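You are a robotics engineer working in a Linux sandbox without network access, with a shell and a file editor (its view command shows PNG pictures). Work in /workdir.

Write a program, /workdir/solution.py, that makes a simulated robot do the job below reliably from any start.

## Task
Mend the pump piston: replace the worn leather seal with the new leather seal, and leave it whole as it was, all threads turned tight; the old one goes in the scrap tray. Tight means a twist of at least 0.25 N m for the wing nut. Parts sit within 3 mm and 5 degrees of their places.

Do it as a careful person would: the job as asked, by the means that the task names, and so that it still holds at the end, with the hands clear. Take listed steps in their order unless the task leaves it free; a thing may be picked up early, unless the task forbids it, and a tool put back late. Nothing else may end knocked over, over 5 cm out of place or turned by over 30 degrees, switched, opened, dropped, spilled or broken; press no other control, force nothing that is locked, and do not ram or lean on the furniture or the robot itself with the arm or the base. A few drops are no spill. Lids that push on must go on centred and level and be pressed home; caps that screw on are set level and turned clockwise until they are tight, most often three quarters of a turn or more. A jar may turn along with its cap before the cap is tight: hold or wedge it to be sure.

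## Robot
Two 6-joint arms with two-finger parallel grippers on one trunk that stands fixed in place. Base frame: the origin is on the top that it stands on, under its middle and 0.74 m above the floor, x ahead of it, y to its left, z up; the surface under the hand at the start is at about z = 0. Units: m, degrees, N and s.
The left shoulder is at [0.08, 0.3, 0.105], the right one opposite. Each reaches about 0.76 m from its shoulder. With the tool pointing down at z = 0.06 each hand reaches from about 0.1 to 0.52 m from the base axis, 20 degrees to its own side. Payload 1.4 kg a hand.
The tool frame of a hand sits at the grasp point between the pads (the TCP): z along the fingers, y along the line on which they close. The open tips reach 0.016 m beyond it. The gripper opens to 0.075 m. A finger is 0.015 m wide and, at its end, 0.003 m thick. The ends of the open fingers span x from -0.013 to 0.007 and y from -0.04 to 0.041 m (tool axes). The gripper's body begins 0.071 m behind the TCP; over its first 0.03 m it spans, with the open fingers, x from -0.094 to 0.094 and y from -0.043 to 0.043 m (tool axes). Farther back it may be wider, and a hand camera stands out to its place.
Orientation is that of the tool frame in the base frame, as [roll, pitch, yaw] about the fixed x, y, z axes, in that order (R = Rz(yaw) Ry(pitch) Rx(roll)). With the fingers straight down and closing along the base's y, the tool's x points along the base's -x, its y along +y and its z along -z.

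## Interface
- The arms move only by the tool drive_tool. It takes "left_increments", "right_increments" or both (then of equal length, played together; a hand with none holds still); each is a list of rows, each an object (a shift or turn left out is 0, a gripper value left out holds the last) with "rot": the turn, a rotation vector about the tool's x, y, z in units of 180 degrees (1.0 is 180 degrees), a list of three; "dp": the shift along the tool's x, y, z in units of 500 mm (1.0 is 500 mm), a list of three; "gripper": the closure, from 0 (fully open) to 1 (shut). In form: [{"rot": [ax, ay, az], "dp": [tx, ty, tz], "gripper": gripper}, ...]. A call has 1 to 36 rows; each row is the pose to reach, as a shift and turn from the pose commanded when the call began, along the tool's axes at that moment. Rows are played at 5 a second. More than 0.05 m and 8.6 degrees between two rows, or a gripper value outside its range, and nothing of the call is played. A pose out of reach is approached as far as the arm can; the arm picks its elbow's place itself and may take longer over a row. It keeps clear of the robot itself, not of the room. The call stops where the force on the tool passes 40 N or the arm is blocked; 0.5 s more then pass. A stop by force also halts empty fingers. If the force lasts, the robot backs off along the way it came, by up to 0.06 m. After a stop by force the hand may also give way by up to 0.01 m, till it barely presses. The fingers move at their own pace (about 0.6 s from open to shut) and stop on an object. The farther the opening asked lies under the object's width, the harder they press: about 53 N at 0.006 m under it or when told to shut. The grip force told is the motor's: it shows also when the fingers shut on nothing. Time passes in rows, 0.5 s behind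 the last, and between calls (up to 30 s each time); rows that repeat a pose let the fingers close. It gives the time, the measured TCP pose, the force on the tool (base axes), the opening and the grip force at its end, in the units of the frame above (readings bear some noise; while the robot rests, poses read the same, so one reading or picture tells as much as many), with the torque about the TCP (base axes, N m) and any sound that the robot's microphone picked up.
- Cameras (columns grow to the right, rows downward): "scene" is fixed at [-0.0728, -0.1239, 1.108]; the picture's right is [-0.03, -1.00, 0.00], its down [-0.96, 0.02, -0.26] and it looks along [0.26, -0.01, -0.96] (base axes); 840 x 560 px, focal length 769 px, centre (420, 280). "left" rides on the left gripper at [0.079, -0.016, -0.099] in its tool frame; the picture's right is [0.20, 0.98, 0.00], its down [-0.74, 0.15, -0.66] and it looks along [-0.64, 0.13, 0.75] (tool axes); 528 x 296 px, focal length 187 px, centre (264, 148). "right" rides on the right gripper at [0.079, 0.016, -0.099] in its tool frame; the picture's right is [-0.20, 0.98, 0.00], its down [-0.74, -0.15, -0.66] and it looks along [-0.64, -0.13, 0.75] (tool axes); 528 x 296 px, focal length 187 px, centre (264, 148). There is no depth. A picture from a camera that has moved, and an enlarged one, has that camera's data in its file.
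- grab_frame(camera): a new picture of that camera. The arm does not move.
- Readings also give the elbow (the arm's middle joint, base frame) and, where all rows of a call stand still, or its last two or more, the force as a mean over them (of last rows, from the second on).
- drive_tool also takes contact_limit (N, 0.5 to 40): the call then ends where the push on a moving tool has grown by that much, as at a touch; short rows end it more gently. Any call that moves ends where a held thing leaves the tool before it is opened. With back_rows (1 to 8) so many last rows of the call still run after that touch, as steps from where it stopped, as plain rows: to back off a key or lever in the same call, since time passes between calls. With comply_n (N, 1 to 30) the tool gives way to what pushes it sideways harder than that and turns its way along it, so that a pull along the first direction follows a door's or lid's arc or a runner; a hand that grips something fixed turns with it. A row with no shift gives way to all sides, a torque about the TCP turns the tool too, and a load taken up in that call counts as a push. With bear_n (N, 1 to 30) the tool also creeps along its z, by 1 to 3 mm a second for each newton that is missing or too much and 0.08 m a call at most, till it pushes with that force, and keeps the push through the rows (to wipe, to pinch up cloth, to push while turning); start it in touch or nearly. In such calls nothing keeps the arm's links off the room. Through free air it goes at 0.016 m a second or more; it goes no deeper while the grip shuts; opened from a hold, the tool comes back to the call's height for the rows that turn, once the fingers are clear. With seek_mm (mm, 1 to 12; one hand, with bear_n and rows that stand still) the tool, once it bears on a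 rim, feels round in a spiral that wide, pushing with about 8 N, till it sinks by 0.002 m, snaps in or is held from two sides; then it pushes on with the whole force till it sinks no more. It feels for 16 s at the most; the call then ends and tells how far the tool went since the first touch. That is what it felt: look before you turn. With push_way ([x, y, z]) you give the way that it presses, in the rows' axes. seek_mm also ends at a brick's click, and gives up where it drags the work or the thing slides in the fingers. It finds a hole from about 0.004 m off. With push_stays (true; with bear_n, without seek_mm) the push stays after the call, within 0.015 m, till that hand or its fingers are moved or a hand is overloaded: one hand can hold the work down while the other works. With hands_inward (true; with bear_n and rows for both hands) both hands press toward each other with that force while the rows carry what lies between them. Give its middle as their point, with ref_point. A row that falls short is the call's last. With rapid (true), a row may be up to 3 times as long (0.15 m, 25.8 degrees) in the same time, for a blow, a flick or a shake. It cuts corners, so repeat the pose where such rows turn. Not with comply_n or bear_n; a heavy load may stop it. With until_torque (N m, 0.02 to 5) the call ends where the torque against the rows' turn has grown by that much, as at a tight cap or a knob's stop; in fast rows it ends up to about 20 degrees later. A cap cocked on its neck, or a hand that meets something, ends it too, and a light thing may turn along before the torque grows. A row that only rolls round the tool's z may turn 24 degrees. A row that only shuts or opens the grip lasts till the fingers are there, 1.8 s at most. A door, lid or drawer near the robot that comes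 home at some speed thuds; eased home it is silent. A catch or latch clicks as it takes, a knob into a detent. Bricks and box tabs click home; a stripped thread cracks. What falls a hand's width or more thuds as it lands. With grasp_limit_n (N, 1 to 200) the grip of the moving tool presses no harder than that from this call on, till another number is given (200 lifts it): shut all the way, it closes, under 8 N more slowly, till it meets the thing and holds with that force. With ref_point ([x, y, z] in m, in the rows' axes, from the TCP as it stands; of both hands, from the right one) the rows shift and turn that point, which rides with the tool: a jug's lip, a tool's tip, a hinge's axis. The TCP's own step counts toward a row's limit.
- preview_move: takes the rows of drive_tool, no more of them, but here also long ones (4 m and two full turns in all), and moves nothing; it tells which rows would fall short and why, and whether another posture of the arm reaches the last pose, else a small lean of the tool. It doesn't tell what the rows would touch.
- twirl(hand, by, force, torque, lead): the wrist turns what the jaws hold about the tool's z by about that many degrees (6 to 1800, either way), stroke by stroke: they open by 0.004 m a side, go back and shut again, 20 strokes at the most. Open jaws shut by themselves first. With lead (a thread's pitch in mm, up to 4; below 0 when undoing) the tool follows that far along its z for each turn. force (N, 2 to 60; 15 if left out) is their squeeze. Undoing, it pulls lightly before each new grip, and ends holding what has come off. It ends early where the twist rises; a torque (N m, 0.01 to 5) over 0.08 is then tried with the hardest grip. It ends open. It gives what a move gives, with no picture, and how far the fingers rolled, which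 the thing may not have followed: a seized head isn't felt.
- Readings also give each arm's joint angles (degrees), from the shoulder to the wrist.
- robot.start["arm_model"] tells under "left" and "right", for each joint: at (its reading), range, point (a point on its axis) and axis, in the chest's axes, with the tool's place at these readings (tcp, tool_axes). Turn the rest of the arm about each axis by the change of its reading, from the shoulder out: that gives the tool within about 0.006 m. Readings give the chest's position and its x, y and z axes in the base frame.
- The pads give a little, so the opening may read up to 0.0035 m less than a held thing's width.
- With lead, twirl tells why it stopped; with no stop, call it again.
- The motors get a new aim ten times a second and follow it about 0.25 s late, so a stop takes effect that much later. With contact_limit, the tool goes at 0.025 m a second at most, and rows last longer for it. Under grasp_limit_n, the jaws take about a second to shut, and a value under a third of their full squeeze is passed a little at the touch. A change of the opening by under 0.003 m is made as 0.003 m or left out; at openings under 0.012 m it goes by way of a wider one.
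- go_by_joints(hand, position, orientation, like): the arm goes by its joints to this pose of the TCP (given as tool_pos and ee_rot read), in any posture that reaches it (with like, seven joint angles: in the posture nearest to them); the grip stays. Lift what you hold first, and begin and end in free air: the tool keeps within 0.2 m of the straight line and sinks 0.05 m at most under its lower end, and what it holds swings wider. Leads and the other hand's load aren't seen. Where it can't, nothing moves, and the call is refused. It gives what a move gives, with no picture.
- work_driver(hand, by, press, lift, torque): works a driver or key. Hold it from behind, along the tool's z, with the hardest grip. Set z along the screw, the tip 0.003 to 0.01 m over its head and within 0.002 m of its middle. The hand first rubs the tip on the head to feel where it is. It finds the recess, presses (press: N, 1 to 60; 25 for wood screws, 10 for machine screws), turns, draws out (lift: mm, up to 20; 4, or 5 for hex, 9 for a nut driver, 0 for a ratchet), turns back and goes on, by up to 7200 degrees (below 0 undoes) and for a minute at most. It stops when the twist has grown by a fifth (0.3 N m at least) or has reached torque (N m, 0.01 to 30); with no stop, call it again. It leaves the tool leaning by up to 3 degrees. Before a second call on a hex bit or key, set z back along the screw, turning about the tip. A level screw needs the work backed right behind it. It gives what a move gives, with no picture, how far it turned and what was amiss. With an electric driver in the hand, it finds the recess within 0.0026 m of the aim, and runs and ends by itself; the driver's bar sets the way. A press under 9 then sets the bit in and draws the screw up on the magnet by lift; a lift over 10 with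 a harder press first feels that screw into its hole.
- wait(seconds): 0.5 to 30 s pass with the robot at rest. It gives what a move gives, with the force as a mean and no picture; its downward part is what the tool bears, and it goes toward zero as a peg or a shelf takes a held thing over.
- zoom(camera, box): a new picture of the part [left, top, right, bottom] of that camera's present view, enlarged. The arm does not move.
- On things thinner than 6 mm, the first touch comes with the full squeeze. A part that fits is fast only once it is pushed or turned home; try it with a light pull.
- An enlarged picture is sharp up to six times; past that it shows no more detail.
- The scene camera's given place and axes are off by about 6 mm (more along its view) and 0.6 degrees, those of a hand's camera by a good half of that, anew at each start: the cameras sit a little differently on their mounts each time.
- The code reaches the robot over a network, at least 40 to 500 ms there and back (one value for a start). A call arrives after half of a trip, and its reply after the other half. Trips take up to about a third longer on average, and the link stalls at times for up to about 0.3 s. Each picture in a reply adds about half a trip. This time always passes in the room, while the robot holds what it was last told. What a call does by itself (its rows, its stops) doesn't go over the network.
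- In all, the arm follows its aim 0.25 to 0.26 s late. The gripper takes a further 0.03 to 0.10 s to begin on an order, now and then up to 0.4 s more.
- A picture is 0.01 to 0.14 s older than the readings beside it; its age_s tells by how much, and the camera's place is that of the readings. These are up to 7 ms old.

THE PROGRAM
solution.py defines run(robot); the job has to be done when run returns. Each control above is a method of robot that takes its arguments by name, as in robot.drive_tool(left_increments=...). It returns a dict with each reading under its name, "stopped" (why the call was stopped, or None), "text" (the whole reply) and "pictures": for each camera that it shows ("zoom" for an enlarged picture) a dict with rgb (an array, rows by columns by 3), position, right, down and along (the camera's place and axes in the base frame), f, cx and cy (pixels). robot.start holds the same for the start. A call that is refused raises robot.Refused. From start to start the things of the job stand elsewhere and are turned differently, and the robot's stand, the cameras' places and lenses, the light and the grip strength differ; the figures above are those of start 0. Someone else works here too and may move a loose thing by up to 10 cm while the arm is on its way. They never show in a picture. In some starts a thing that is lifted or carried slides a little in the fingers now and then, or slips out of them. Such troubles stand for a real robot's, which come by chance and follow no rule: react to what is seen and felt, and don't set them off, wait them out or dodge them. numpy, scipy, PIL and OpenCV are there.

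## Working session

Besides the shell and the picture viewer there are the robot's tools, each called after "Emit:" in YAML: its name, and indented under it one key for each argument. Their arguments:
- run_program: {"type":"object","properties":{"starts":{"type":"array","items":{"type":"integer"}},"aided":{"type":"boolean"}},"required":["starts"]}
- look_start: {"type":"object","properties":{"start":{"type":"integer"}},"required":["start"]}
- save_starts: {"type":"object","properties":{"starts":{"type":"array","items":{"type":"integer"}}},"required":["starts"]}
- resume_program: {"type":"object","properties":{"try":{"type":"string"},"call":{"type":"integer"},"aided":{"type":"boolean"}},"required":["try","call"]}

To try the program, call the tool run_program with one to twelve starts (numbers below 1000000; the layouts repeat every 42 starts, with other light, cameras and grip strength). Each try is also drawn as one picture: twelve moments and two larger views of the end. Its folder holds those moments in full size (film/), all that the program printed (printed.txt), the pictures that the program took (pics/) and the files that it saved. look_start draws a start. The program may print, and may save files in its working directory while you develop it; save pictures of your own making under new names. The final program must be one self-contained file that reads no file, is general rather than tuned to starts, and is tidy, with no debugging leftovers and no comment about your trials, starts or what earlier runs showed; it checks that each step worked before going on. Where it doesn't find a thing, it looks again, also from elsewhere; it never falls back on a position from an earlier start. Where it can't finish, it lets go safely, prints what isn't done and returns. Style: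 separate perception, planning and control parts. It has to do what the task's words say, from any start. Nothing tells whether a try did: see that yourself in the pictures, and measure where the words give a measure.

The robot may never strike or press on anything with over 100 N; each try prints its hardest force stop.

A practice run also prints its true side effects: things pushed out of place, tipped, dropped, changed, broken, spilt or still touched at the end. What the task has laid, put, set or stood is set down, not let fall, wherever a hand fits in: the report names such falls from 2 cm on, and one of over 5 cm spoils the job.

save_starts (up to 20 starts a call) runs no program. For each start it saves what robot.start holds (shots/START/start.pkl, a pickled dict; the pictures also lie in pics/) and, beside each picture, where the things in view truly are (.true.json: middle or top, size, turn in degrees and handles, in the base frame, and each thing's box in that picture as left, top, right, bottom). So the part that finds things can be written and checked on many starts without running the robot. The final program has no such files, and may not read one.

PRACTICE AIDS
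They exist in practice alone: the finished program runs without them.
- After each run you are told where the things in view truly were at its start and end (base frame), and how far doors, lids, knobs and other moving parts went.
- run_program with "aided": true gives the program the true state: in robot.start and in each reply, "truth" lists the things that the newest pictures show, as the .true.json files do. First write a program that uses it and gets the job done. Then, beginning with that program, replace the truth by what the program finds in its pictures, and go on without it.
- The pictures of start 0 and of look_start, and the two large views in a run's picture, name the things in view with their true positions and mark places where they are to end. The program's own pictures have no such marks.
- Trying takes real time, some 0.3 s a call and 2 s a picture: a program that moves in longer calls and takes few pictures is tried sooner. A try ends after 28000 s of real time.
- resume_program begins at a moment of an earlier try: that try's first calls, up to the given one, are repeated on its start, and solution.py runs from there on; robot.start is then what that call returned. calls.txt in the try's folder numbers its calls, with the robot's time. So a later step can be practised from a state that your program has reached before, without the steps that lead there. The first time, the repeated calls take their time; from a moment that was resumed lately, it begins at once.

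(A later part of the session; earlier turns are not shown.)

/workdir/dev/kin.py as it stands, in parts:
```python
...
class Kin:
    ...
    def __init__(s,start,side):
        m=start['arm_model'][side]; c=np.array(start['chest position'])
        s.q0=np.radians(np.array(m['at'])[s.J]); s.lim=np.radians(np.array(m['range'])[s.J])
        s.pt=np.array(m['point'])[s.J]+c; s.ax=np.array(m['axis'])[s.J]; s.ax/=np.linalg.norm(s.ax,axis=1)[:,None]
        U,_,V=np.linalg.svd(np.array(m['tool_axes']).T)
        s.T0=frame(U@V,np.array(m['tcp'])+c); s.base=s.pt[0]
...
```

Emit:
run_program:
  starts: [10,8,20]
  aided: true

```text
start 10: the program ran to its end; ended at 72 s after 119 calls; force stops 0; side effects: none; picture: runs/007_start10/film.png
truly, at the start (base frame, m): piston body middle [0.31, 0.07, 0.059], turned -90.0 degrees; new leather seal middle [0.335, 0.187, 0.009], turned 5.0 degrees; follower middle [0.31, 0.07, 0.089], turned -90.0 degrees; spacer middle [0.31, 0.07, 0.108], turned -90.0 degrees; wing nut middle [0.31, 0.07, 0.126], turned -90.0 degrees; worn leather seal middle [0.31, 0.07, 0.081], turned -90.0 degrees; scrap tray top [0.34, -0.2, 0.004], turned -90.0 degrees; scrap tray middle [0.34, -0.2, 0.015], turned -90.0 degrees; pump barrel middle [0.64, -0.43, 0.108], turned -90.0 degrees; leaflet middle [0.591, 0.039, 0.133], turned -109.0 degrees; tallow tin middle [0.68, 0.49, 0.023], turned -80.0 degrees; bench oiler middle [0.67, 0.61, 0.086], turned -60.0 degrees
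truly, at the end (base frame, m): piston body middle [0.31, 0.07, 0.059], turned -90.0 degrees; new leather seal middle [0.335, 0.187, 0.009], turned 5.0 degrees; follower middle [0.31, 0.07, 0.089], turned -90.0 degrees; spacer middle [0.31, 0.07, 0.108], turned -90.0 degrees; wing nut middle [0.31, 0.07, 0.126], turned -90.0 degrees; worn leather seal middle [0.31, 0.07, 0.081], turned -90.0 degrees; scrap tray top [0.34, -0.2, 0.004], turned -90.0 degrees; scrap tray middle [0.34, -0.2, 0.015], turned -90.0 degrees; pump barrel middle [0.64, -0.43, 0.108], turned -90.0 degrees; leaflet middle [0.591, 0.039, 0.133], turned -109.0 degrees
 t1.6 cmd [0.33   0.2999 0.15  ] e [-4.8 -5.1  5.8] [-1.1  1.1  0.3] F [2.7, -1.8, 4.5] T [-0.11, 0.16, 0.06] g 0.075 0.1  
0.026000000000000002 [ 0.  21.8 69.1 89.1 90.  -0. ] left hand would fall short: row 1 (row 1: joint 4 at its end (1 is at the shoulder); short by 0.004 m and 0.0 degrees; no clear posture reaches the la

start 8: the program ran to its end; ended at 98 s after 119 calls; force stops 0; side effects: none; picture: runs/007_start8/film.png
truly, at the start (base frame, m): piston body middle [0.31, -0.18, 0.059], turned -90.0 degrees; new leather seal middle [0.489, 0.059, 0.009], turned 88.0 degrees; follower middle [0.31, -0.18, 0.089], turned -90.0 degrees; spacer middle [0.31, -0.18, 0.108], turned -90.0 degrees; wing nut middle [0.31, -0.18, 0.126], turned -90.0 degrees; worn leather seal middle [0.31, -0.18, 0.081], turned -90.0 degrees; scrap tray top [0.34, -0.45, 0.004], turned -90.0 degrees; leaflet middle [0.606, -0.292, 0.133], turned -94.0 degrees; scrap tray middle [0.34, -0.45, 0.015], turned -90.0 degrees; bench oiler middle [0.67, 0.36, 0.086], turned -60.0 degrees; tallow tin middle [0.68, 0.24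, 0.023], turned -80.0 degrees
truly, at the end (base frame, m): piston body middle [0.31, -0.18, 0.059], turned -90.0 degrees; new leather seal middle [0.489, 0.059, 0.009], turned 88.0 degrees; follower middle [0.31, -0.18, 0.089], turned -90.0 degrees; spacer middle [0.31, -0.18, 0.108], turned -90.0 degrees; wing nut middle [0.31, -0.18, 0.126], turned -90.0 degrees; worn leather seal middle [0.31, -0.18, 0.081], turned -90.0 degrees; scrap tray top [0.34, -0.45, 0.004], turned -90.0 degrees; scrap tray middle [0.34, -0.45, 0.015], turned -90.0 degrees; bench oiler middle [0.67, 0.36, 0.086], turned -60.0 degrees; tallow tin middle [0.68, 0.24, 0.023], turned -80.0 degrees; leaflet middle [0.606, -0.292, 0.133], turned -94.0 degrees
 t2.4 cmd [ 0.33 -0.3   0.15] e [-5.5  5.1  4.5] [ 1.2  1.3 -0.2] F [1.7, 1.2, 3.3] T [0.12, 0.13, -0.06] g 0.0751 0.0  
0.026000000000000002 [-0.  21.8 69.1 89.1 90.  -0. ] right hand would fall short: row 1 (row 1: joint 4 at its end (1 is at the shoulder); short by 0.005 m and 0.0 degrees; no clear posture reaches the l

start 20: the program ran to its end; ended at 119 s after 119 calls; force stops 0; side effects: none; picture: runs/007_start20/film.png
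truly, at the start (base frame, m): piston body middle [0.26, 0.02, 0.059], turned -90.0 degrees; new leather seal middle [0.277, 0.236, 0.009], turned 97.0 degrees; follower middle [0.26, 0.02, 0.089], turned -90.0 degrees; spacer middle [0.26, 0.02, 0.108], turned -90.0 degrees; wing nut middle [0.26, 0.02, 0.126], turned -90.0 degrees; worn leather seal middle [0.26, 0.02, 0.081], turned -90.0 degrees; scrap tray top [0.29, -0.25, 0.004], turned -90.0 degrees; scrap tray middle [0.29, -0.25, 0.015], turned -90.0 degrees; pump barrel middle [0.59, -0.48, 0.108], turned -90.0 degrees; tallow tin middle [0.63, 0.44, 0.023], turned -80.0 degrees; leaflet middle [0.54, 0.009, 0.133], turned -86.0 degrees; bench oiler middle [0.62, 0.56, 0.086], turned -60.0 degrees
truly, at the end (base frame, m): piston body middle [0.26, 0.02, 0.059], turned -90.0 degrees; new leather seal middle [0.277, 0.236, 0.009], turned 97.0 degrees; follower middle [0.26, 0.02, 0.089], turned -90.0 degrees; spacer middle [0.26, 0.02, 0.108], turned -90.0 degrees; wing nut middle [0.26, 0.02, 0.126], turned -90.0 degrees; worn leather seal middle [0.26, 0.02, 0.081], turned -90.0 degrees; scrap tray top [0.29, -0.25, 0.004], turned -90.0 degrees; scrap tray middle [0.29, -0.25, 0.015], turned -90.0 degrees; pump barrel middle [0.59, -0.48, 0.108], turned -90.0 degrees; leaflet middle [0.54, 0.009, 0.133], turned -86.0 degrees
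 t3.1 cmd [0.33 0.3  0.15] e [-5.6 -6.1  5. ] [-1.2  1.3  0.2] F [2.3, -1.9, 3.8] T [-0.12, 0.16, 0.04] g 0.075 0.1  
0.026000000000000002 [-0.  21.9 69.  89.1 90.  -0. ] left hand would fall short: row 1 (row 1: joint 4 at its end (1 is at the shoulder); short by 0.005 m and 0.0 degrees; no clear posture reaches the la
```

```bash
cd /workdir; ls runs/*|tail -30
```

```text
pics
printed.txt
solution.py

runs/007_start10:
calls.txt
film
film.png
log.pkl
pics
printed.txt
solution.py

runs/007_start20:
calls.txt
film
film.png
log.pkl
pics
printed.txt
solution.py

runs/007_start8:
calls.txt
film
film.png
log.pkl
pics
printed.txt
solution.py
```

```bash
cd /workdir; cat > dev/sheet.py <<'E'
import numpy as np,cv2
def sheet(ims,path,cols=3,labels=None,size=None):
    out=[]
    for i,im in enumerate(ims):
        im=np.ascontiguousarray(im[...,::-1]).astype(np.uint8)
        if size: im=cv2.resize(im,size,interpolation=cv2.INTER_AREA)
        if labels: cv2.putText(im,str(labels[i]),(3,14),0,0.45,(0,255,255),1)
        out.append(im)
    while len(out)%cols: out.append(out[0]*0)
    cv2.imwrite(path,np.vstack([np.hstack(out[i:i+cols]) for i in range(0,len(out),cols)]))
E
python3 - <<'E'
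import pickle,sys
sys.path.insert(0,'dev')
from sheet import *
ims=[]
for s in (10,8,20):
    log,st,side=pickle.load(open(f'runs/007_start{s}/log.pkl','rb'))
    ims+=[l[2]['rgb'] for l in log if l[0]=='zoom'][:3]
sheet(ims,'view/a.png')
E
```

```text
(no output)
```

View /workdir/view/a.png

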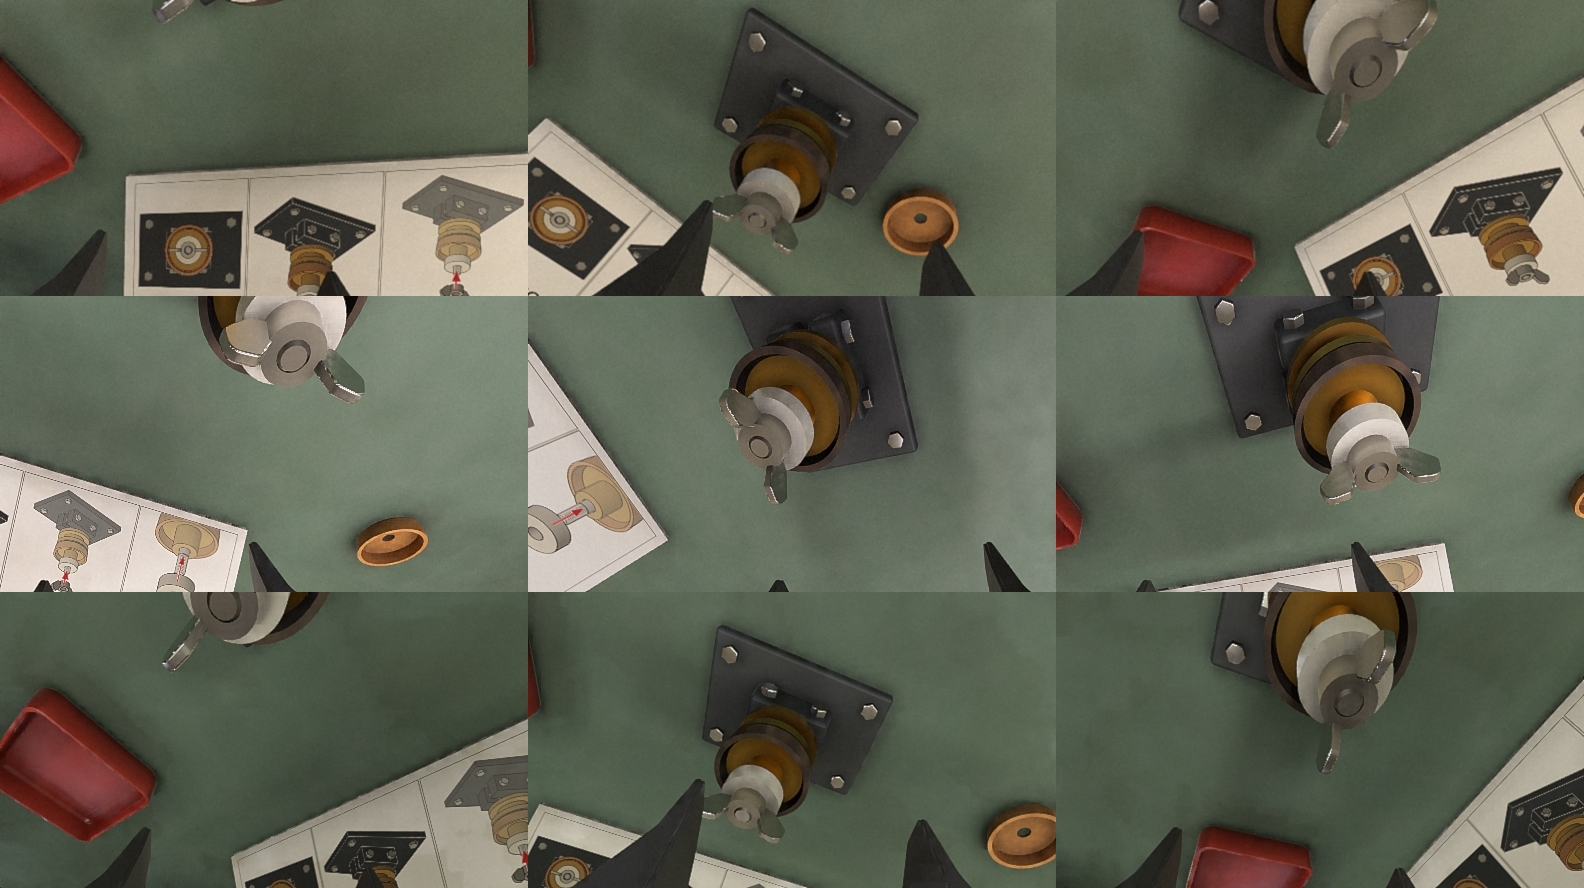

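View /workdir/runs/007_start20/pics/001_zoom.png

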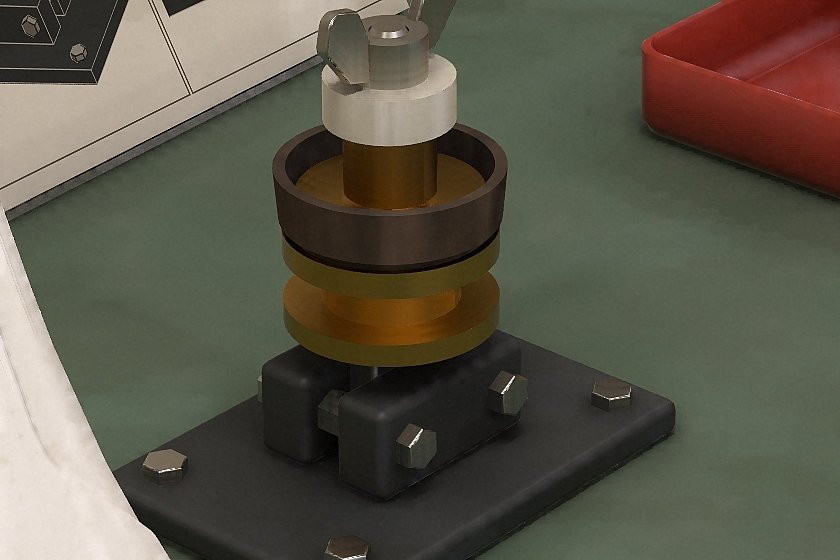

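```bash
cd /workdir; mkdir -p src; cat > src/10_geometry.py <<'E'
# ======================================================================== geometry

MM = 1e-3
UP = np.array([0.0, 0.0, 1.0])


def unit(v):
    v = np.asarray(v, float)
    return v / np.maximum(np.linalg.norm(v, axis=-1, keepdims=True), 1e-12)


def turn(rotvec):
    return cv2.Rodrigues(np.asarray(rotvec, float).reshape(3, 1))[0]


def turn_z(angle):
    return turn([0.0, 0.0, angle])


def rotvec_of(rotation):
    return Rotation.from_matrix(rotation).as_rotvec()


def nearest_rotation(matrix):
    u, _, vt = np.linalg.svd(matrix)
    return u @ vt


def turn_between(a, b):
    """The shortest rotation that takes the direction a to the direction b."""
    a, b = unit(a), unit(b)
    axis = np.cross(a, b)
    if np.linalg.norm(axis) < 1e-9:
        axis = np.cross(a, [1.0, 0.0, 0.0] if abs(a[0]) < 0.9 else [0.0, 1.0, 0.0])
        return np.eye(3) if a @ b > 0 else turn(unit(axis) * np.pi)
    return turn(unit(axis) * np.arctan2(np.linalg.norm(axis), a @ b))


def angle_between(a, b):
    return float(np.arccos(np.clip(unit(a) @ unit(b), -1.0, 1.0)))


def wrap(angle, period=2 * np.pi):
    return (angle + period / 2) % period - period / 2


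def frame(rotation=None, position=(0.0, 0.0, 0.0)):
    pose = np.eye(4)
    if rotation is not None:
        pose[:3, :3] = rotation
    pose[:3, 3] = position
    return pose


def inverse(pose):
    return frame(pose[:3, :3].T, -pose[:3, :3].T @ pose[:3, 3])


def apply(pose, points):
    return np.asarray(points, float) @ pose[:3, :3].T + pose[:3, 3]


def shifted(pose, shift):
    return frame(pose[:3, :3], pose[:3, 3] + np.asarray(shift, float))


def difference(pose, reference):
    """Shift and rotation vector, in the outer frame's axes, from reference to pose."""
    return np.r_[pose[:3, 3] - reference[:3, 3], rotvec_of(pose[:3, :3] @ reference[:3, :3].T)]


def displaced(pose, change):
    return frame(turn(change[3:]) @ pose[:3, :3], pose[:3, 3] + change[:3])


def heading(vector):
    return float(np.arctan2(vector[1], vector[0]))


def along(angle):
    return np.array([np.cos(angle), np.sin(angle), 0.0])


E
cat > dev/fit0.py <<'E'
import numpy as np, cv2
from scipy.spatial.transform import Rotation
exec(open('/workdir/src/10_geometry.py').read())
class View:
    def __init__(s,pic):
        s.rgb=np.ascontiguousarray(pic['rgb']); s.f,s.c=float(pic['f']),np.array([pic['cx'],pic['cy']],float)
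        s.pose=frame(nearest_rotation(np.c_[pic['right'],pic['down'],pic['along']]),pic['position'])
        s.img=cv2.GaussianBlur(s.rgb.astype(np.float32),(0,0),0.7)
    def px(s,X): return s.c+s.f*X[...,:2]/X[...,2:]
    def sample(s,uv):
        m=(uv-0.5).astype(np.float32); return cv2.remap(s.img,m[...,0],m[...,1],cv2.INTER_LINEAR,borderMode=cv2.BORDER_REPLICATE)
def circle(r,z,n=48):
    a=(np.arange(n)+0.5)*2*np.pi/n
    return np.c_[r*np.cos(a),r*np.sin(a),np.full(n,z)],np.c_[-np.sin(a),np.cos(a),0*a]
def line(a,b,n):
    a,b=np.array(a,float),np.array(b,float); t=((np.arange(n)+1)/(n+1))[:,None]
    return a+(b-a)*t,np.tile(unit(b-a),(n,1))
def sil(r0,z0,r1,z1,eye,n=6):
    k=(r1-r0)/(z1-z0); c=np.clip((r0+k*(eye[2]-z0))/np.hypot(*eye[:2]),-1,1); out=[]
    for s in(1,-1):
        a=heading(eye)+s*np.arccos(c); u=along(a); out.append(line(u*r0+UP*z0,u*r1+UP*z1,n))
    return np.vstack([o[0] for o in out]),np.vstack([o[1] for o in out])
def hid_tube(X,eye,ri,ro,z0,z1,e=0.0004):
    d=eye-X; dz=np.where(np.abs(d[:,2])<1e-9,1e-9,d[:,2])
    ta,tb=(z0+e-X[:,2])/dz,(z1-e-X[:,2])/dz
    t0,t1=np.maximum(np.minimum(ta,tb),0),np.minimum(np.maximum(ta,tb),1)
    tm=np.clip(-(X[:,:2]*d[:,:2]).sum(1)/np.maximum((d[:,:2]**2).sum(1),1e-12),t0,t1)
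    r=lambda t:np.linalg.norm(X[:,:2]+d[:,:2]*t[:,None],axis=1)
    return (t1>t0)&(r(tm)<ro-e)&(np.maximum(r(t0),r(t1))>ri+e)
def hid_box(X,eye,lo,hi):
    d=eye-X; d=np.where(np.abs(d)<1e-9,1e-9,d); ta,tb=(lo-X)/d,(hi-X)/d
    return np.maximum(np.minimum(ta,tb).max(1),0)<np.minimum(np.maximum(ta,tb).min(1),1)
def roundbox(h,z0,z1,rho,eye,n=20):
    lo=np.array([-h[0]+rho,-h[1]+rho,z0+rho]); hi=np.array([h[0]-rho,h[1]-rho,z1-rho]); P=[];T=[];ok=[]
    for ax in range(2):
        o=1-ax
        for so in(-1,1):
            for top in(0,1):
                a=np.zeros(3); a[o]=hi[o] if so>0 else lo[o]; a[2]=hi[2] if top else lo[2]; b=a.copy(); a[ax]=lo[ax]; b[ax]=hi[ax]
                w=eye-a; w[ax]=0; L=np.linalg.norm(w); t=unit(b-a); m=np.cross(t,w/L); out=np.zeros(3); out[o]=so; out[2]=1 if top else -1
                m*=np.sign(m@out); nn=m*np.sqrt(1-(rho/L)**2)+w/L*rho/L
                X,Tt=line(a+nn*rho,b+nn*rho,n); P.append(X);T.append(Tt); ok.append(np.full(n,nn[o]*so>=0 and nn[2]*out[2]>=0))
    return np.vstack(P),np.vstack(T),np.concatenate(ok)
def edges(v,Xc,Tc,reach,sigma):
    uv=v.px(Xc); t=unit(v.px(Xc+1e-4*Tc)-uv); nrm=np.c_[-t[:,1],t[:,0]]
    s=np.arange(-reach-2,reach+2.01,0.5)
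    prof=sum(v.sample(uv[:,None]+nrm[:,None]*s[None,:,None]+t[:,None]*k) for k in(-1.5,0,1.5))/3
    g=np.linalg.norm(prof[:,3:]+prof[:,2:-1]-prof[:,1:-2]-prof[:,:-3],axis=2)/2; s=(s[1:-2]+s[2:-1])/2
    pk=(g[:,1:-1]>=g[:,:-2])&(g[:,1:-1]>g[:,2:])
    sc=np.where(pk,np.sqrt(np.minimum(g[:,1:-1],25))*np.exp(-0.5*(s[1:-1]/sigma)**2),0); j=sc.argmax(1)+1; i=np.arange(len(uv))
    a,b,c=g[i,j-1],g[i,j],g[i,j+1]; off=s[j]+0.5*np.clip(0.5*(a-c)/np.minimum(a-2*b+c,-1e-6),-1,1)
    H,W=v.rgb.shape[:2]; ins=(uv>3).all(1)&(uv[:,0]<W-3)&(uv[:,1]<H-3)&(Xc[:,2]>0.01)
    return uv+nrm*off[:,None],nrm,np.where(ins&(sc.max(1)>0),b,0)
def draw(v,Xc,col=(0,255,255),im=None,k=1):
    im=cv2.resize(v.rgb,None,fx=k,fy=k,interpolation=cv2.INTER_CUBIC) if im is None else im
    for u in v.px(Xc)*k:
        if np.abs(u).max()<1e4: cv2.circle(im,tuple(int(x) for x in np.round((u-0.5)*16)),12,col,-1,cv2.LINE_AA,4)
    return im
E
cat > dev/geo1.py <<'E'
exec(open('/workdir/dev/fit0.py').read())
import pickle,json,sys
from sheet import sheet
G=dict(px=45,py=65,pz=12,rho=3,br=28,bz0=46,bz1=53,bz2=65,bz3=72,bm=18,sr=30,sri=26.5,sz=89,sr2=29,sz2=75.5,fr=24.5,fz=82,hr=12,pr=17,pz0=102,pz1=114,nr=10,nz=126,rr=4)
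def model(G,eye):
    g={k:v*MM for k,v in G.items()}; F=[]
    for n,r,z in(('b0','br','bz0'),('b1','br','bz1'),('b2','br','bz2'),('b3','br','bz3'),('s','sr','sz'),('si','sri','sz'),('s2','sr2','sz2'),('f','fr','fz'),('h','hr','fz'),('p0','pr','pz0'),('p1','pr','pz1'),('n0','nr','pz1'),('n1','nr','nz'),('bm','bm','bz1')):
        F.append((n,)+circle(g[r],g[z]))
    for n,a in(('Sb',('br','bz0','br','bz1')),('Sb2',('br','bz2','br','bz3')),('Sm',('bm','bz1','bm','bz2')),('Ss',('sr2','sz2','sr','sz')),('Sh',('hr','fz','hr','pz0')),('Sp',('pr','pz0','pr','pz1')),('Sn',('nr','pz1','nr','nz'))):
        F.append((n,)+sil(*[g[k] for k in a],eye))
    X,T,ok=roundbox((g['px'],g['py']),0,g['pz'],g['rho'],eye); F.append(('plate',X,T))
    names=np.concatenate([[f[0]]*len(f[1]) for f in F]); X=np.vstack([f[1] for f in F]); T=np.vstack([f[2] for f in F])
    vis=np.ones(len(X),bool); vis[-len(ok):]=ok
    for t in((0,g['br'],g['bz0'],g['bz1']),(0,g['bm'],g['bz1'],g['bz2']),(0,g['br'],g['bz2'],g['bz3']),(0,g['sr2']-0.001,g['bz3'],g['sz2']),(0,g['sr2'],g['sz2'],g['fz']),(g['sri'],g['sr']-0.0003,g['fz'],g['sz']),(0,g['hr'],g['fz'],g['pz0']),(0,g['pr'],g['pz0'],g['pz1']),(0,g['nr'],g['pz1'],g['nz'])):
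        vis&=~hid_tube(X,eye,*t,e=0.0002)
    vis&=~hid_box(X,eye,np.array([-.025,-.033,.012]),np.array([.025,.033,.04]))
    vis&=~hid_box(X,eye,np.array([-.003,-.025,.116]),np.array([.003,.025,.137]))
    return X,T,vis,names
def search(v,T,X,Tn,R,rolls=(0,),step=1):
    im=cv2.GaussianBlur(v.img,(0,0),1.0); gx=cv2.Sobel(im,-1,1,0)/8; gy=cv2.Sobel(im,-1,0,1)/8
    A,B,C=(gx*gx).sum(2),(gx*gy).sum(2),(gy*gy).sum(2); H,W=A.shape
    maps=[np.pad(np.minimum(np.sqrt(np.maximum(A*np.cos(a)**2+2*B*np.cos(a)*np.sin(a)+C*np.sin(a)**2,0)),6)-0.7*np.minimum(np.sqrt(np.maximum(C*np.cos(a)**2-2*B*np.cos(a)*np.sin(a)+A*np.sin(a)**2,0)),6),2*R+1) for a in np.arange(12)*np.pi/12]
    best=(-1e9,)
    c=apply(T,X.mean(0))
    for ro in rolls:
        T1=frame(turn(unit(c)*ro))@T; Xc=apply(T1,X); uv=v.px(Xc); t=unit(v.px(Xc+1e-4*Tn@T1[:3,:3].T)-uv); k=np.round((np.arctan2(t[:,1],t[:,0])+np.pi/2)/(np.pi/12)).astype(int)%12
        S=np.zeros((2*R+1,2*R+1),np.float32)
        for (x,y),kk in zip(np.floor(uv).astype(int),k):
            if -R<x<W+R and -R<y<H+R: S+=maps[kk][y+R+1:y+3*R+2,x+R+1:x+3*R+2]
        y,x=np.unravel_index(S.argmax(),S.shape)
        if S.max()>best[0]:
            u=v.px(c)+[x-R,y-R]; best=(S.max(),frame(turn_between(c,np.r_[(u-v.c)/v.f,1]))@T1)
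    return best[1]
def refine(v,T,G,prior=None,sched=(6,4,3,2,1.5,1.5,1.2,1.2)):
    for sg in sched:
        eye=inverse(T)[:3,3]; X,Tn,vis,names=model(G,eye); Xc=apply(T,X)
        m,nrm,st=edges(v,Xc,Tn@T[:3,:3].T,int(2*sg+1),sg); ok=vis&(st>2.0)
        for it in range(4):
            Xc=apply(T,X); r=((m-v.px(Xc))*nrm).sum(1); w=ok*np.minimum(st/10,1)/(1+(r/(0.4*sg))**2)
            gX=np.c_[nrm,-(nrm*Xc[:,:2]).sum(1)/Xc[:,2]]*v.f/Xc[:,2:]; c=T[:3,3]
            J=np.c_[gX,np.cross(Xc-c,gX)]; d=np.linalg.solve((J.T*w)@J+np.diag([1e4]*3+[1e3]*3),(J.T*w)@r); T=displaced(T,d)
    return T,(m,nrm,w,r,ok,vis,names)
if __name__=='__main__':
    D=[]
    for p,P in(('003_start8/pics/001_zoom',[.31,-.18]),('003_start10/pics/001_zoom',[.31,.07]),('007_start20/pics/001_zoom',[.26,.02]),('007_start8/pics/001_zoom',[.31,-.18])):
        pic=json.load(open(f'runs/{p}.json')); pic['rgb']=cv2.imread(f'runs/{p}.png')[...,::-1]; v=View(pic)
        T=inverse(v.pose)@frame(None,P+[0]); X,Tn,vis,_=model(G,inverse(T)[:3,3]); T=search(v,T,X[vis],Tn[vis],110)
        X,Tn,vis,_=model(G,inverse(T)[:3,3]); D.append(draw(v,apply(T,X[vis])))
    sheet(D,'view/a.png',2)
E
PYTHONPATH=dev python3 dev/geo1.py
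```

```text
Traceback (most recent call last):
  File "/workdir/dev/geo1.py", line 1, in <module>
    exec(open('/workdir/dev/fit0.py').read())
    ~~~~^^^^^^^^^^^^^^^^^^^^^^^^^^^^^^^^^^^^^
  File "<string>", line 1, in <module>
ModuleNotFoundError: No module named 'cv2'
```

View /workdir/view/a.png

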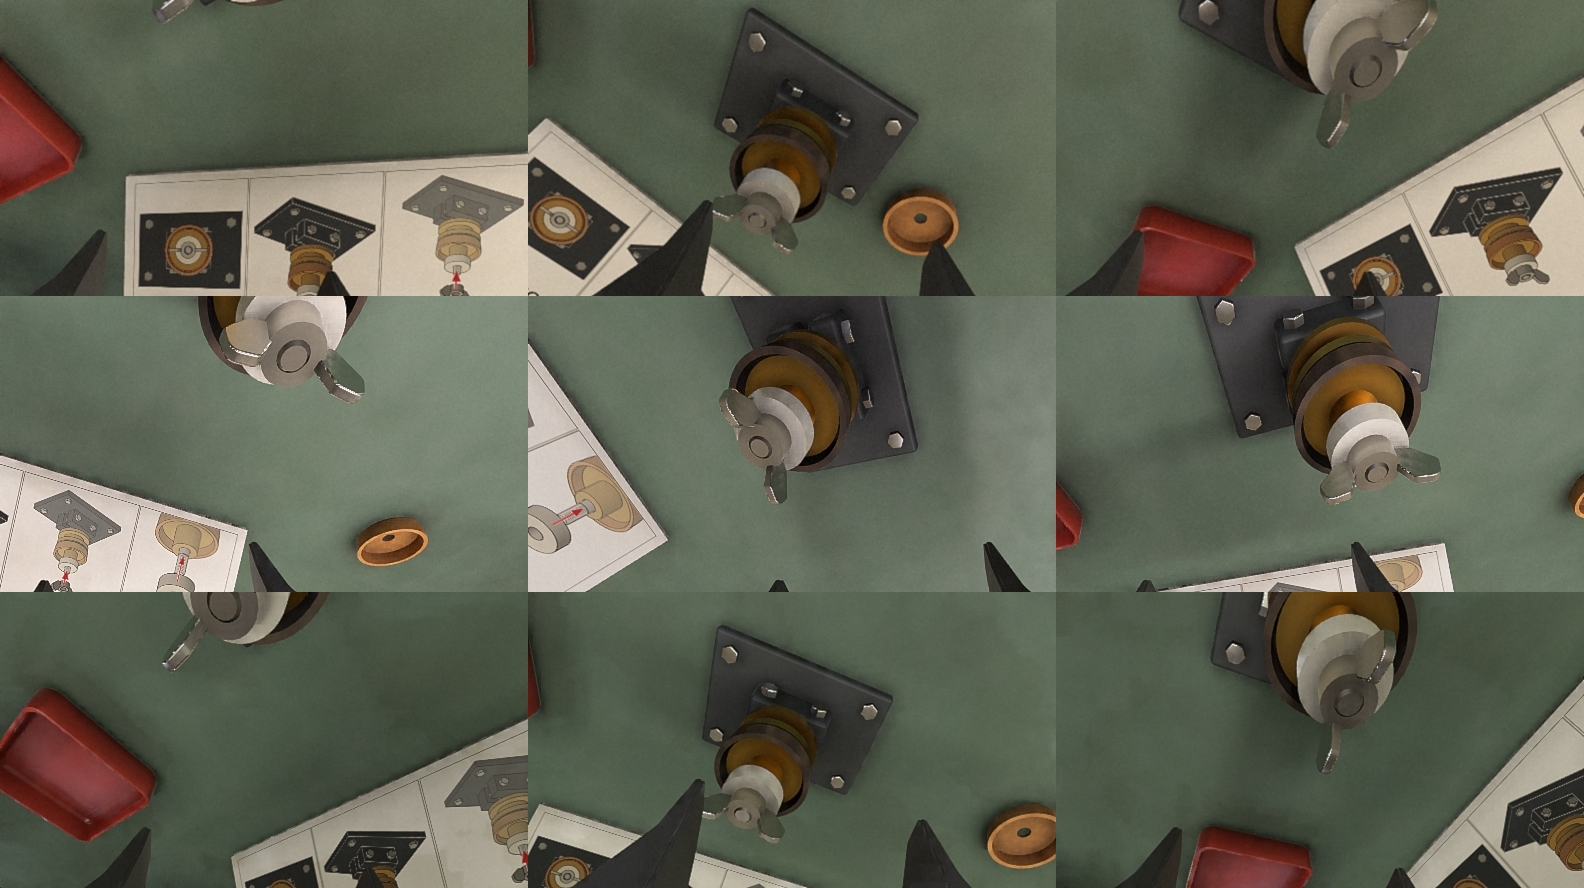

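```bash
cd /workdir; echo $PYTHONPATH; python3 dev/geo1.py && echo ok
```

```text
ok
```

View /workdir/view/a.png

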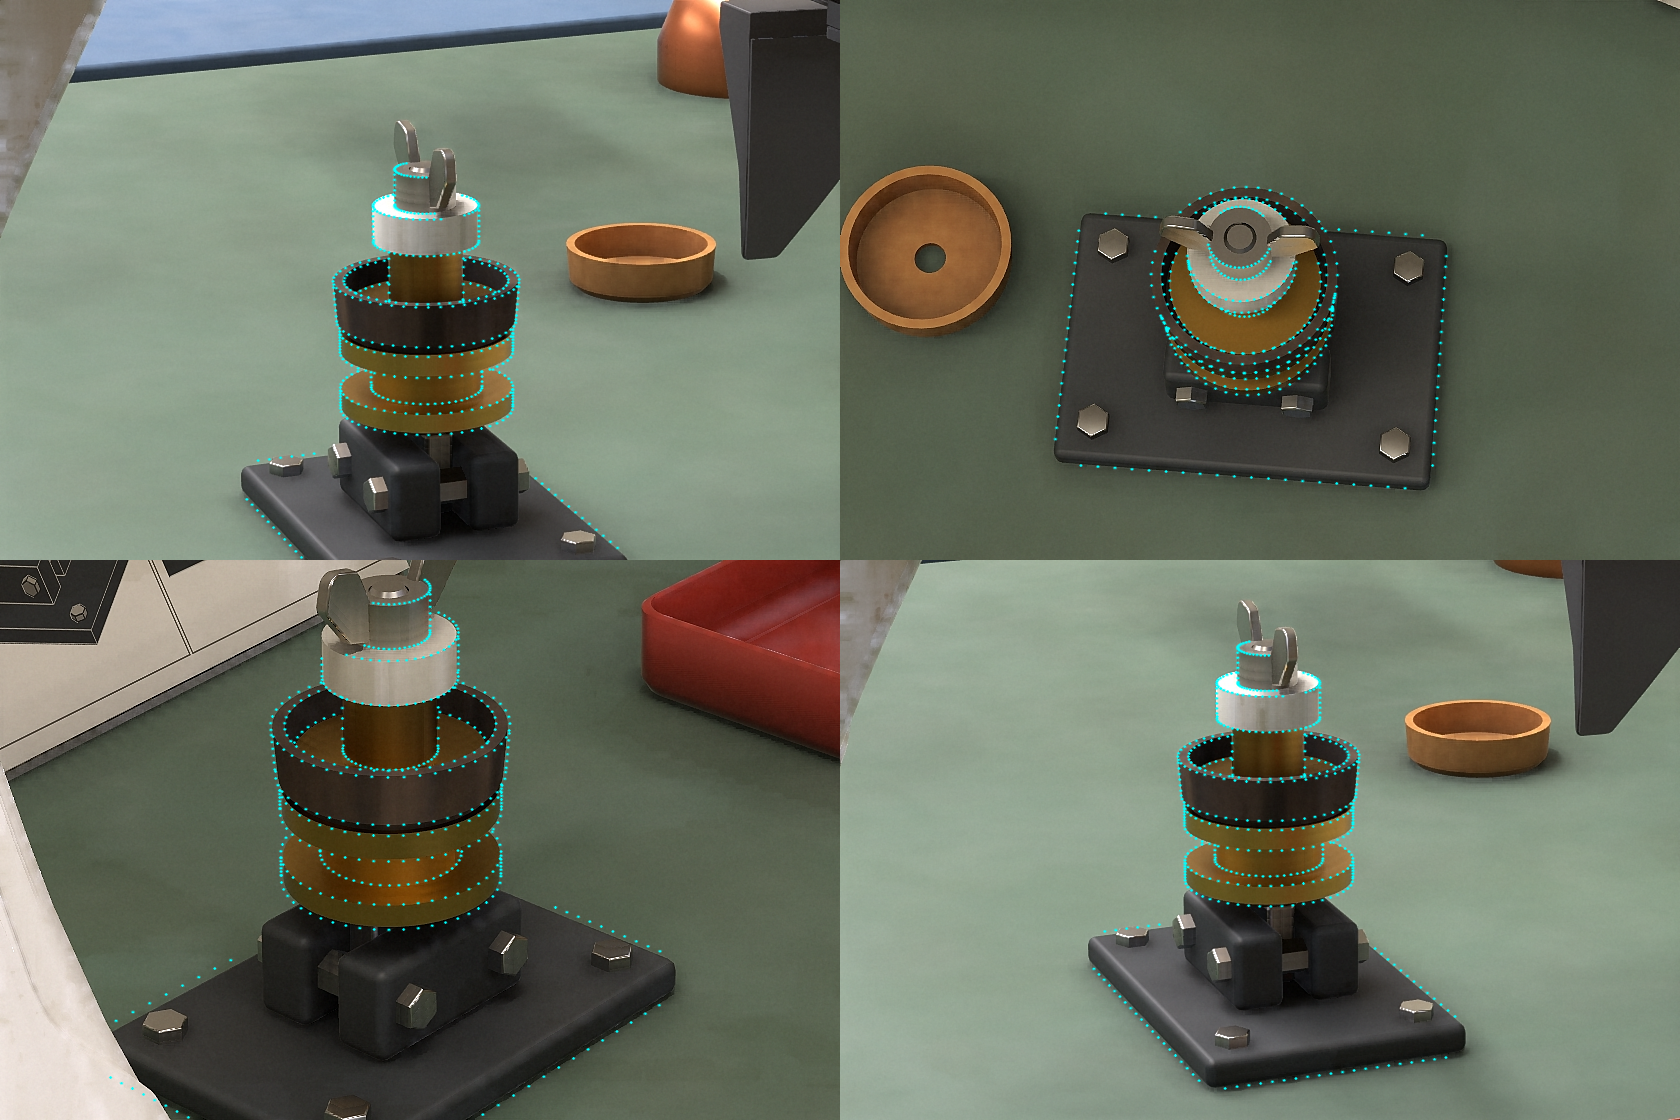

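```bash
cd /workdir; cat > dev/geo2.py <<'E'
import sys; sys.path.insert(0,'/workdir/dev')
from geo1 import *
np.set_printoptions(precision=2,suppress=True,linewidth=170)
G.update(pz=10,px=45,py=65)
V=[]
for s,P in((10,[.31,.07]),(8,[.31,-.18]),(20,[.26,.02])):
    log,st,side=pickle.load(open(f'runs/007_start{s}/log.pkl','rb'))
    for tag,rd,pic,cp,cR in log:
        if tag not in('zoom','scene_p'): continue
        v=View(pic); T=inverse(v.pose)@frame(None,P+[0]); X,Tn,vis,nm=model(G,inverse(T)[:3,3])
        uv=v.px(apply(T,X[vis&(nm=='plate')])); H,W=v.rgb.shape[:2]
        if ((uv>0).all(1)&(uv[:,0]<W)&(uv[:,1]<H)).mean()<0.6: continue
        T=search(v,T,X[vis],Tn[vis],110 if tag!='zoom' else 60,rolls=np.radians([-4,-2,0,2,4]) if tag=='zoom' else (0,))
        T,o=refine(v,T,G); V.append([v,T,s,P,rd,tag,side,st,o])
keys=[k for k in G if k not in('pz1','bz0','rr')]
for rnd in range(5):
    A=np.eye(len(keys))*2; b=np.zeros(len(keys)); n=0
    for e in V:
        v=e[0]; T,o=refine(v,e[1],G,sched=(2,1.5,1.2) if e[5]=='zoom' else (3,2,2)); e[1]=T; e[8]=o; m,nrm,w,r,ok,vis,names=o
        if np.median(np.abs(r[ok]))>0.7: continue
        n+=1; eye=inverse(T)[:3,3]; Xc=apply(T,model(G,eye)[0]); u0=v.px(Xc)
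        Jg=np.array([((v.px(apply(T,model({**G,k:G[k]+0.01},eye)[0]))-u0)*nrm).sum(1)/0.01 for k in keys]).T
        gX=np.c_[nrm,-(nrm*Xc[:,:2]).sum(1)/Xc[:,2]]*v.f/Xc[:,2:]; J=np.c_[gX,np.cross(Xc-T[:3,3],gX)]
        Pj=np.linalg.solve((J.T*w)@J,(J.T*w)); Jr=Jg-J@(Pj@Jg); rr=r-J@(Pj@r); A+=(Jr.T*w)@Jr; b+=(Jr.T*w)@rr
    d=np.linalg.solve(A,b)
    for k,x in zip(keys,d): G[k]+=x
print(n,len(V),{k:round(float(x),2) for k,x in G.items()})
out=[]
for v,T,s,P,rd,tag,side,st,o in V:
    m,nrm,w,r,ok,vis,names=o
    C=frame(None,P+[0])@inverse(T); d=difference(C,v.pose)
    if tag!='zoom': print('scene',s,d[:3]*1e3,np.degrees(d[3:]),'range ratio',np.linalg.norm(T[:3,3])/np.linalg.norm(v.pose[:3,3]-(P+[0]))); continue
    print(s,'res %.2f n %d'%(np.median(np.abs(r[ok])),ok.sum()),d[:3]*1e3,np.degrees(d[3:]),rd[side+'_joint angles'])
    out.append((s,side,st,rd,v.pose,C,np.median(np.abs(r[ok]))))
pickle.dump(out,open('dev/calib1.pkl','wb'))
E
time python3 dev/geo2.py
```

```text
40 40 {'px': 44.94, 'py': 64.97, 'pz': 10.03, 'rho': 3.12, 'br': 27.99, 'bz0': 46.0, 'bz1': 51.95, 'bz2': 65.01, 'bz3': 71.92, 'bm': 17.71, 'sr': 29.95, 'sri': 26.63, 'sz': 88.91, 'sr2': 28.73, 'sz2': 75.06, 'fr': 24.54, 'fz': 82.09, 'hr': 12.01, 'pr': 17.08, 'pz0': 101.85, 'pz1': 114.0, 'nr': 9.97, 'nz': 125.9, 'rr': 4.0}
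scene 10 [ 2.52 -0.47  0.85] [-0.46  0.26  0.37] range ratio 1.000132153502839
10 res 0.18 n 418 [-0.96 -2.79 -5.13] [ 0.11 -1.56  0.11] [38.6, -3.2, 0.0, 91.3, 80.1, 89.2, 54.5]
10 res 0.20 n 358 [-4.56 -3.19 -5.89] [ 0.22 -1.49 -0.23] [45.7, 5.1, 0.0, 82.8, 73.3, 90.8, 85.0]
10 res 0.15 n 399 [-1.53 -2.09 -4.75] [ 0.42 -1.73 -0.15] [35.1, -9.4, 0.0, 101.8, 66.6, 90.5, 50.7]
10 res 0.21 n 402 [-3.84 -8.16  0.31] [ 0.37 -1.49  0.38] [42.1, 5.7, 0.0, 84.9, 72.7, 89.1, -70.3]
10 res 0.16 n 391 [-2.45 -3.11 -5.1 ] [ 0.25 -1.46 -0.24] [40.0, 2.0, 0.0, 90.4, 72.5, 93.2, 62.3]
10 res 0.17 n 383 [ 0.02 -4.59 -4.22] [ 0.17 -1.41  0.05] [45.5, 3.3, 0.0, 87.0, 70.5, 93.8, 19.5]
10 res 0.16 n 387 [-0.69 -4.53 -6.51] [ 0.32 -1.65  0.01] [40.6, 18.4, 0.0, 71.3, 77.3, 83.7, 32.9]
10 res 0.18 n 374 [-0.78 -6.03 -5.29] [ 0.18 -1.4  -0.26] [45.0, 9.5, 0.0, 75.6, 76.9, 90.1, 23.8]
10 res 0.15 n 427 [ 0.03 -6.53 -1.77] [ 0.3  -1.58 -0.01] [32.2, 4.3, 0.0, 85.8, 78.0, 81.2, -32.5]
10 res 0.15 n 387 [-2.12 -1.84 -4.52] [ 0.2  -1.49 -0.25] [33.1, -5.7, 0.0, 97.5, 71.3, 87.6, 55.0]
10 res 0.20 n 397 [-4.96 -8.25  0.12] [ 0.33 -1.25  0.21] [45.2, 1.3, 0.0, 91.2, 65.0, 90.9, -72.9]
10 res 0.18 n 409 [-3.31 -1.92 -6.58] [ 0.5  -1.79 -0.2 ] [38.6, -2.9, 0.0, 98.1, 71.3, 83.6, 71.9]
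10 res 0.16 n 424 [-1.51 -5.94 -6.56] [ 0.16 -1.49  0.14] [51.9, 8.2, 0.0, 77.0, 75.8, 86.6, 40.5]
scene 8 [-0.92 -4.77  4.46] [-0.05  0.4   0.  ] range ratio 1.0048138315421993
8 res 0.14 n 437 [ 2.54 -9.43  8.74] [-4.    0.79  2.33] [29.2, -20.9, 0.0, 103.9, 77.6, 89.8, -78.5]
8 res 0.11 n 397 [-6.85  7.67 -0.1 ] [-3.15  0.8   3.21] [26.8, -17.5, 0.0, 102.6, 81.3, 89.9, 82.7]
8 res 0.13 n 382 [-8.67  7.67  0.7 ] [-3.36  1.27  3.07] [19.8, -1.0, 0.0, 92.1, 72.6, 91.3, 64.3]
8 res 0.11 n 396 [-7.16 -7.95  7.09] [-4.02  1.02  2.92] [26.7, -10.8, 0.0, 101.2, 71.1, 87.5, -15.9]
8 res 0.13 n 388 [-4.27 -6.78 10.8 ] [-3.78  1.37  3.09] [27.9, -5.8, 0.0, 96.6, 74.6, 96.1, -33.0]
8 res 0.23 n 392 [ 4.58 -3.1  11.52] [-3.9   1.49  3.19] [22.9, 0.6, 0.0, 90.0, 80.1, 93.7, -86.1]
8 res 0.13 n 391 [-5.77 -8.81  8.48] [-4.06  1.09  2.67] [28.6, -8.6, 0.0, 92.8, 79.5, 91.6, -20.2]
8 res 0.12 n 400 [-9.65  3.65  0.08] [-3.63  1.02  2.71] [20.7, -15.0, 0.0, 106.0, 65.7, 84.7, 48.1]
8 res 0.11 n 376 [-9.17 -1.69  4.23] [-3.69  0.95  2.8 ] [37.7, 7.3, 0.0, 82.2, 79.1, 99.2, 34.1]
8 res 0.13 n 446 [-2.26 -4.39 12.43] [-3.53  1.97  3.05] [17.9, 5.7, 0.0, 85.6, 78.5, 94.0, -51.7]
8 res 0.14 n 372 [-8.23  8.79  0.1 ] [-3.29  1.36  2.79] [13.1, -8.1, 0.0, 100.2, 66.1, 85.1, 63.9]
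8 res 0.11 n 410 [-10.28  -0.75   6.5 ] [-3.24  2.    2.63] [13.6, -11.7, 0.0, 102.3, 72.4, 92.9, 2.1]
20 res 0.14 n 406 [2.3  0.02 0.45] [0.46 1.24 2.64] [53.6, -1.1, 0.0, 89.3, 80.0, 89.5, 57.7]
20 res 0.18 n 357 [ 2.51  0.77 -1.43] [0.54 1.49 2.05] [56.9, 8.5, 0.0, 79.0, 73.8, 90.2, 84.4]
20 res 0.12 n 417 [0.34 0.39 0.16] [0.33 1.39 2.11] [49.9, -8.7, 0.0, 101.2, 66.6, 91.8, 53.3]
20 res 0.16 n 423 [-4.44  8.56 -2.63] [0.79 1.59 2.7 ] [53.5, 4.9, 0.0, 85.7, 72.5, 89.1, -70.3]
20 res 0.13 n 397 [ 1.04 -0.1  -0.17] [0.31 1.39 2.11] [52.8, 3.6, 0.0, 88.7, 72.6, 93.3, 63.2]
20 res 0.13 n 393 [-2.3   1.49  0.3 ] [0.35 1.69 2.42] [57.2, 5.2, 0.0, 84.9, 70.8, 93.7, 19.3]
20 res 0.13 n 374 [ 0.32 -0.02  0.35] [0.85 1.41 2.7 ] [51.4, 21.0, 0.0, 67.4, 78.6, 83.8, 32.0]
20 res 0.14 n 389 [-1.41  0.74  0.14] [0.58 1.66 2.35] [56.8, 12.2, 0.0, 74.2, 77.3, 89.8, 24.0]
20 res 0.13 n 447 [-5.23  3.1   0.76] [0.7  1.58 2.43] [45.8, 2.8, 0.0, 87.3, 77.6, 81.4, -30.6]
20 res 0.12 n 403 [ 0.78 -0.01  0.68] [0.22 1.58 2.13] [47.4, -5.2, 0.0, 97.3, 70.9, 88.0, 57.0]
20 res 0.16 n 407 [-4.24  8.8  -4.4 ] [0.54 2.03 2.5 ] [56.1, 0.5, 0.0, 92.0, 65.0, 90.6, -73.5]
20 res 0.13 n 401 [ 2.93  0.38 -1.  ] [0.93 1.3  2.32] [52.3, 0.1, 0.0, 95.3, 71.1, 84.4, 73.3]
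20 res 0.14 n 411 [-0.42  0.6   0.22] [0.86 1.64 2.56] [62.9, 13.3, 0.0, 70.7, 76.8, 86.1, 39.7]
real	0m25.527s
user	0m24.964s
sys	0m0.691s
```

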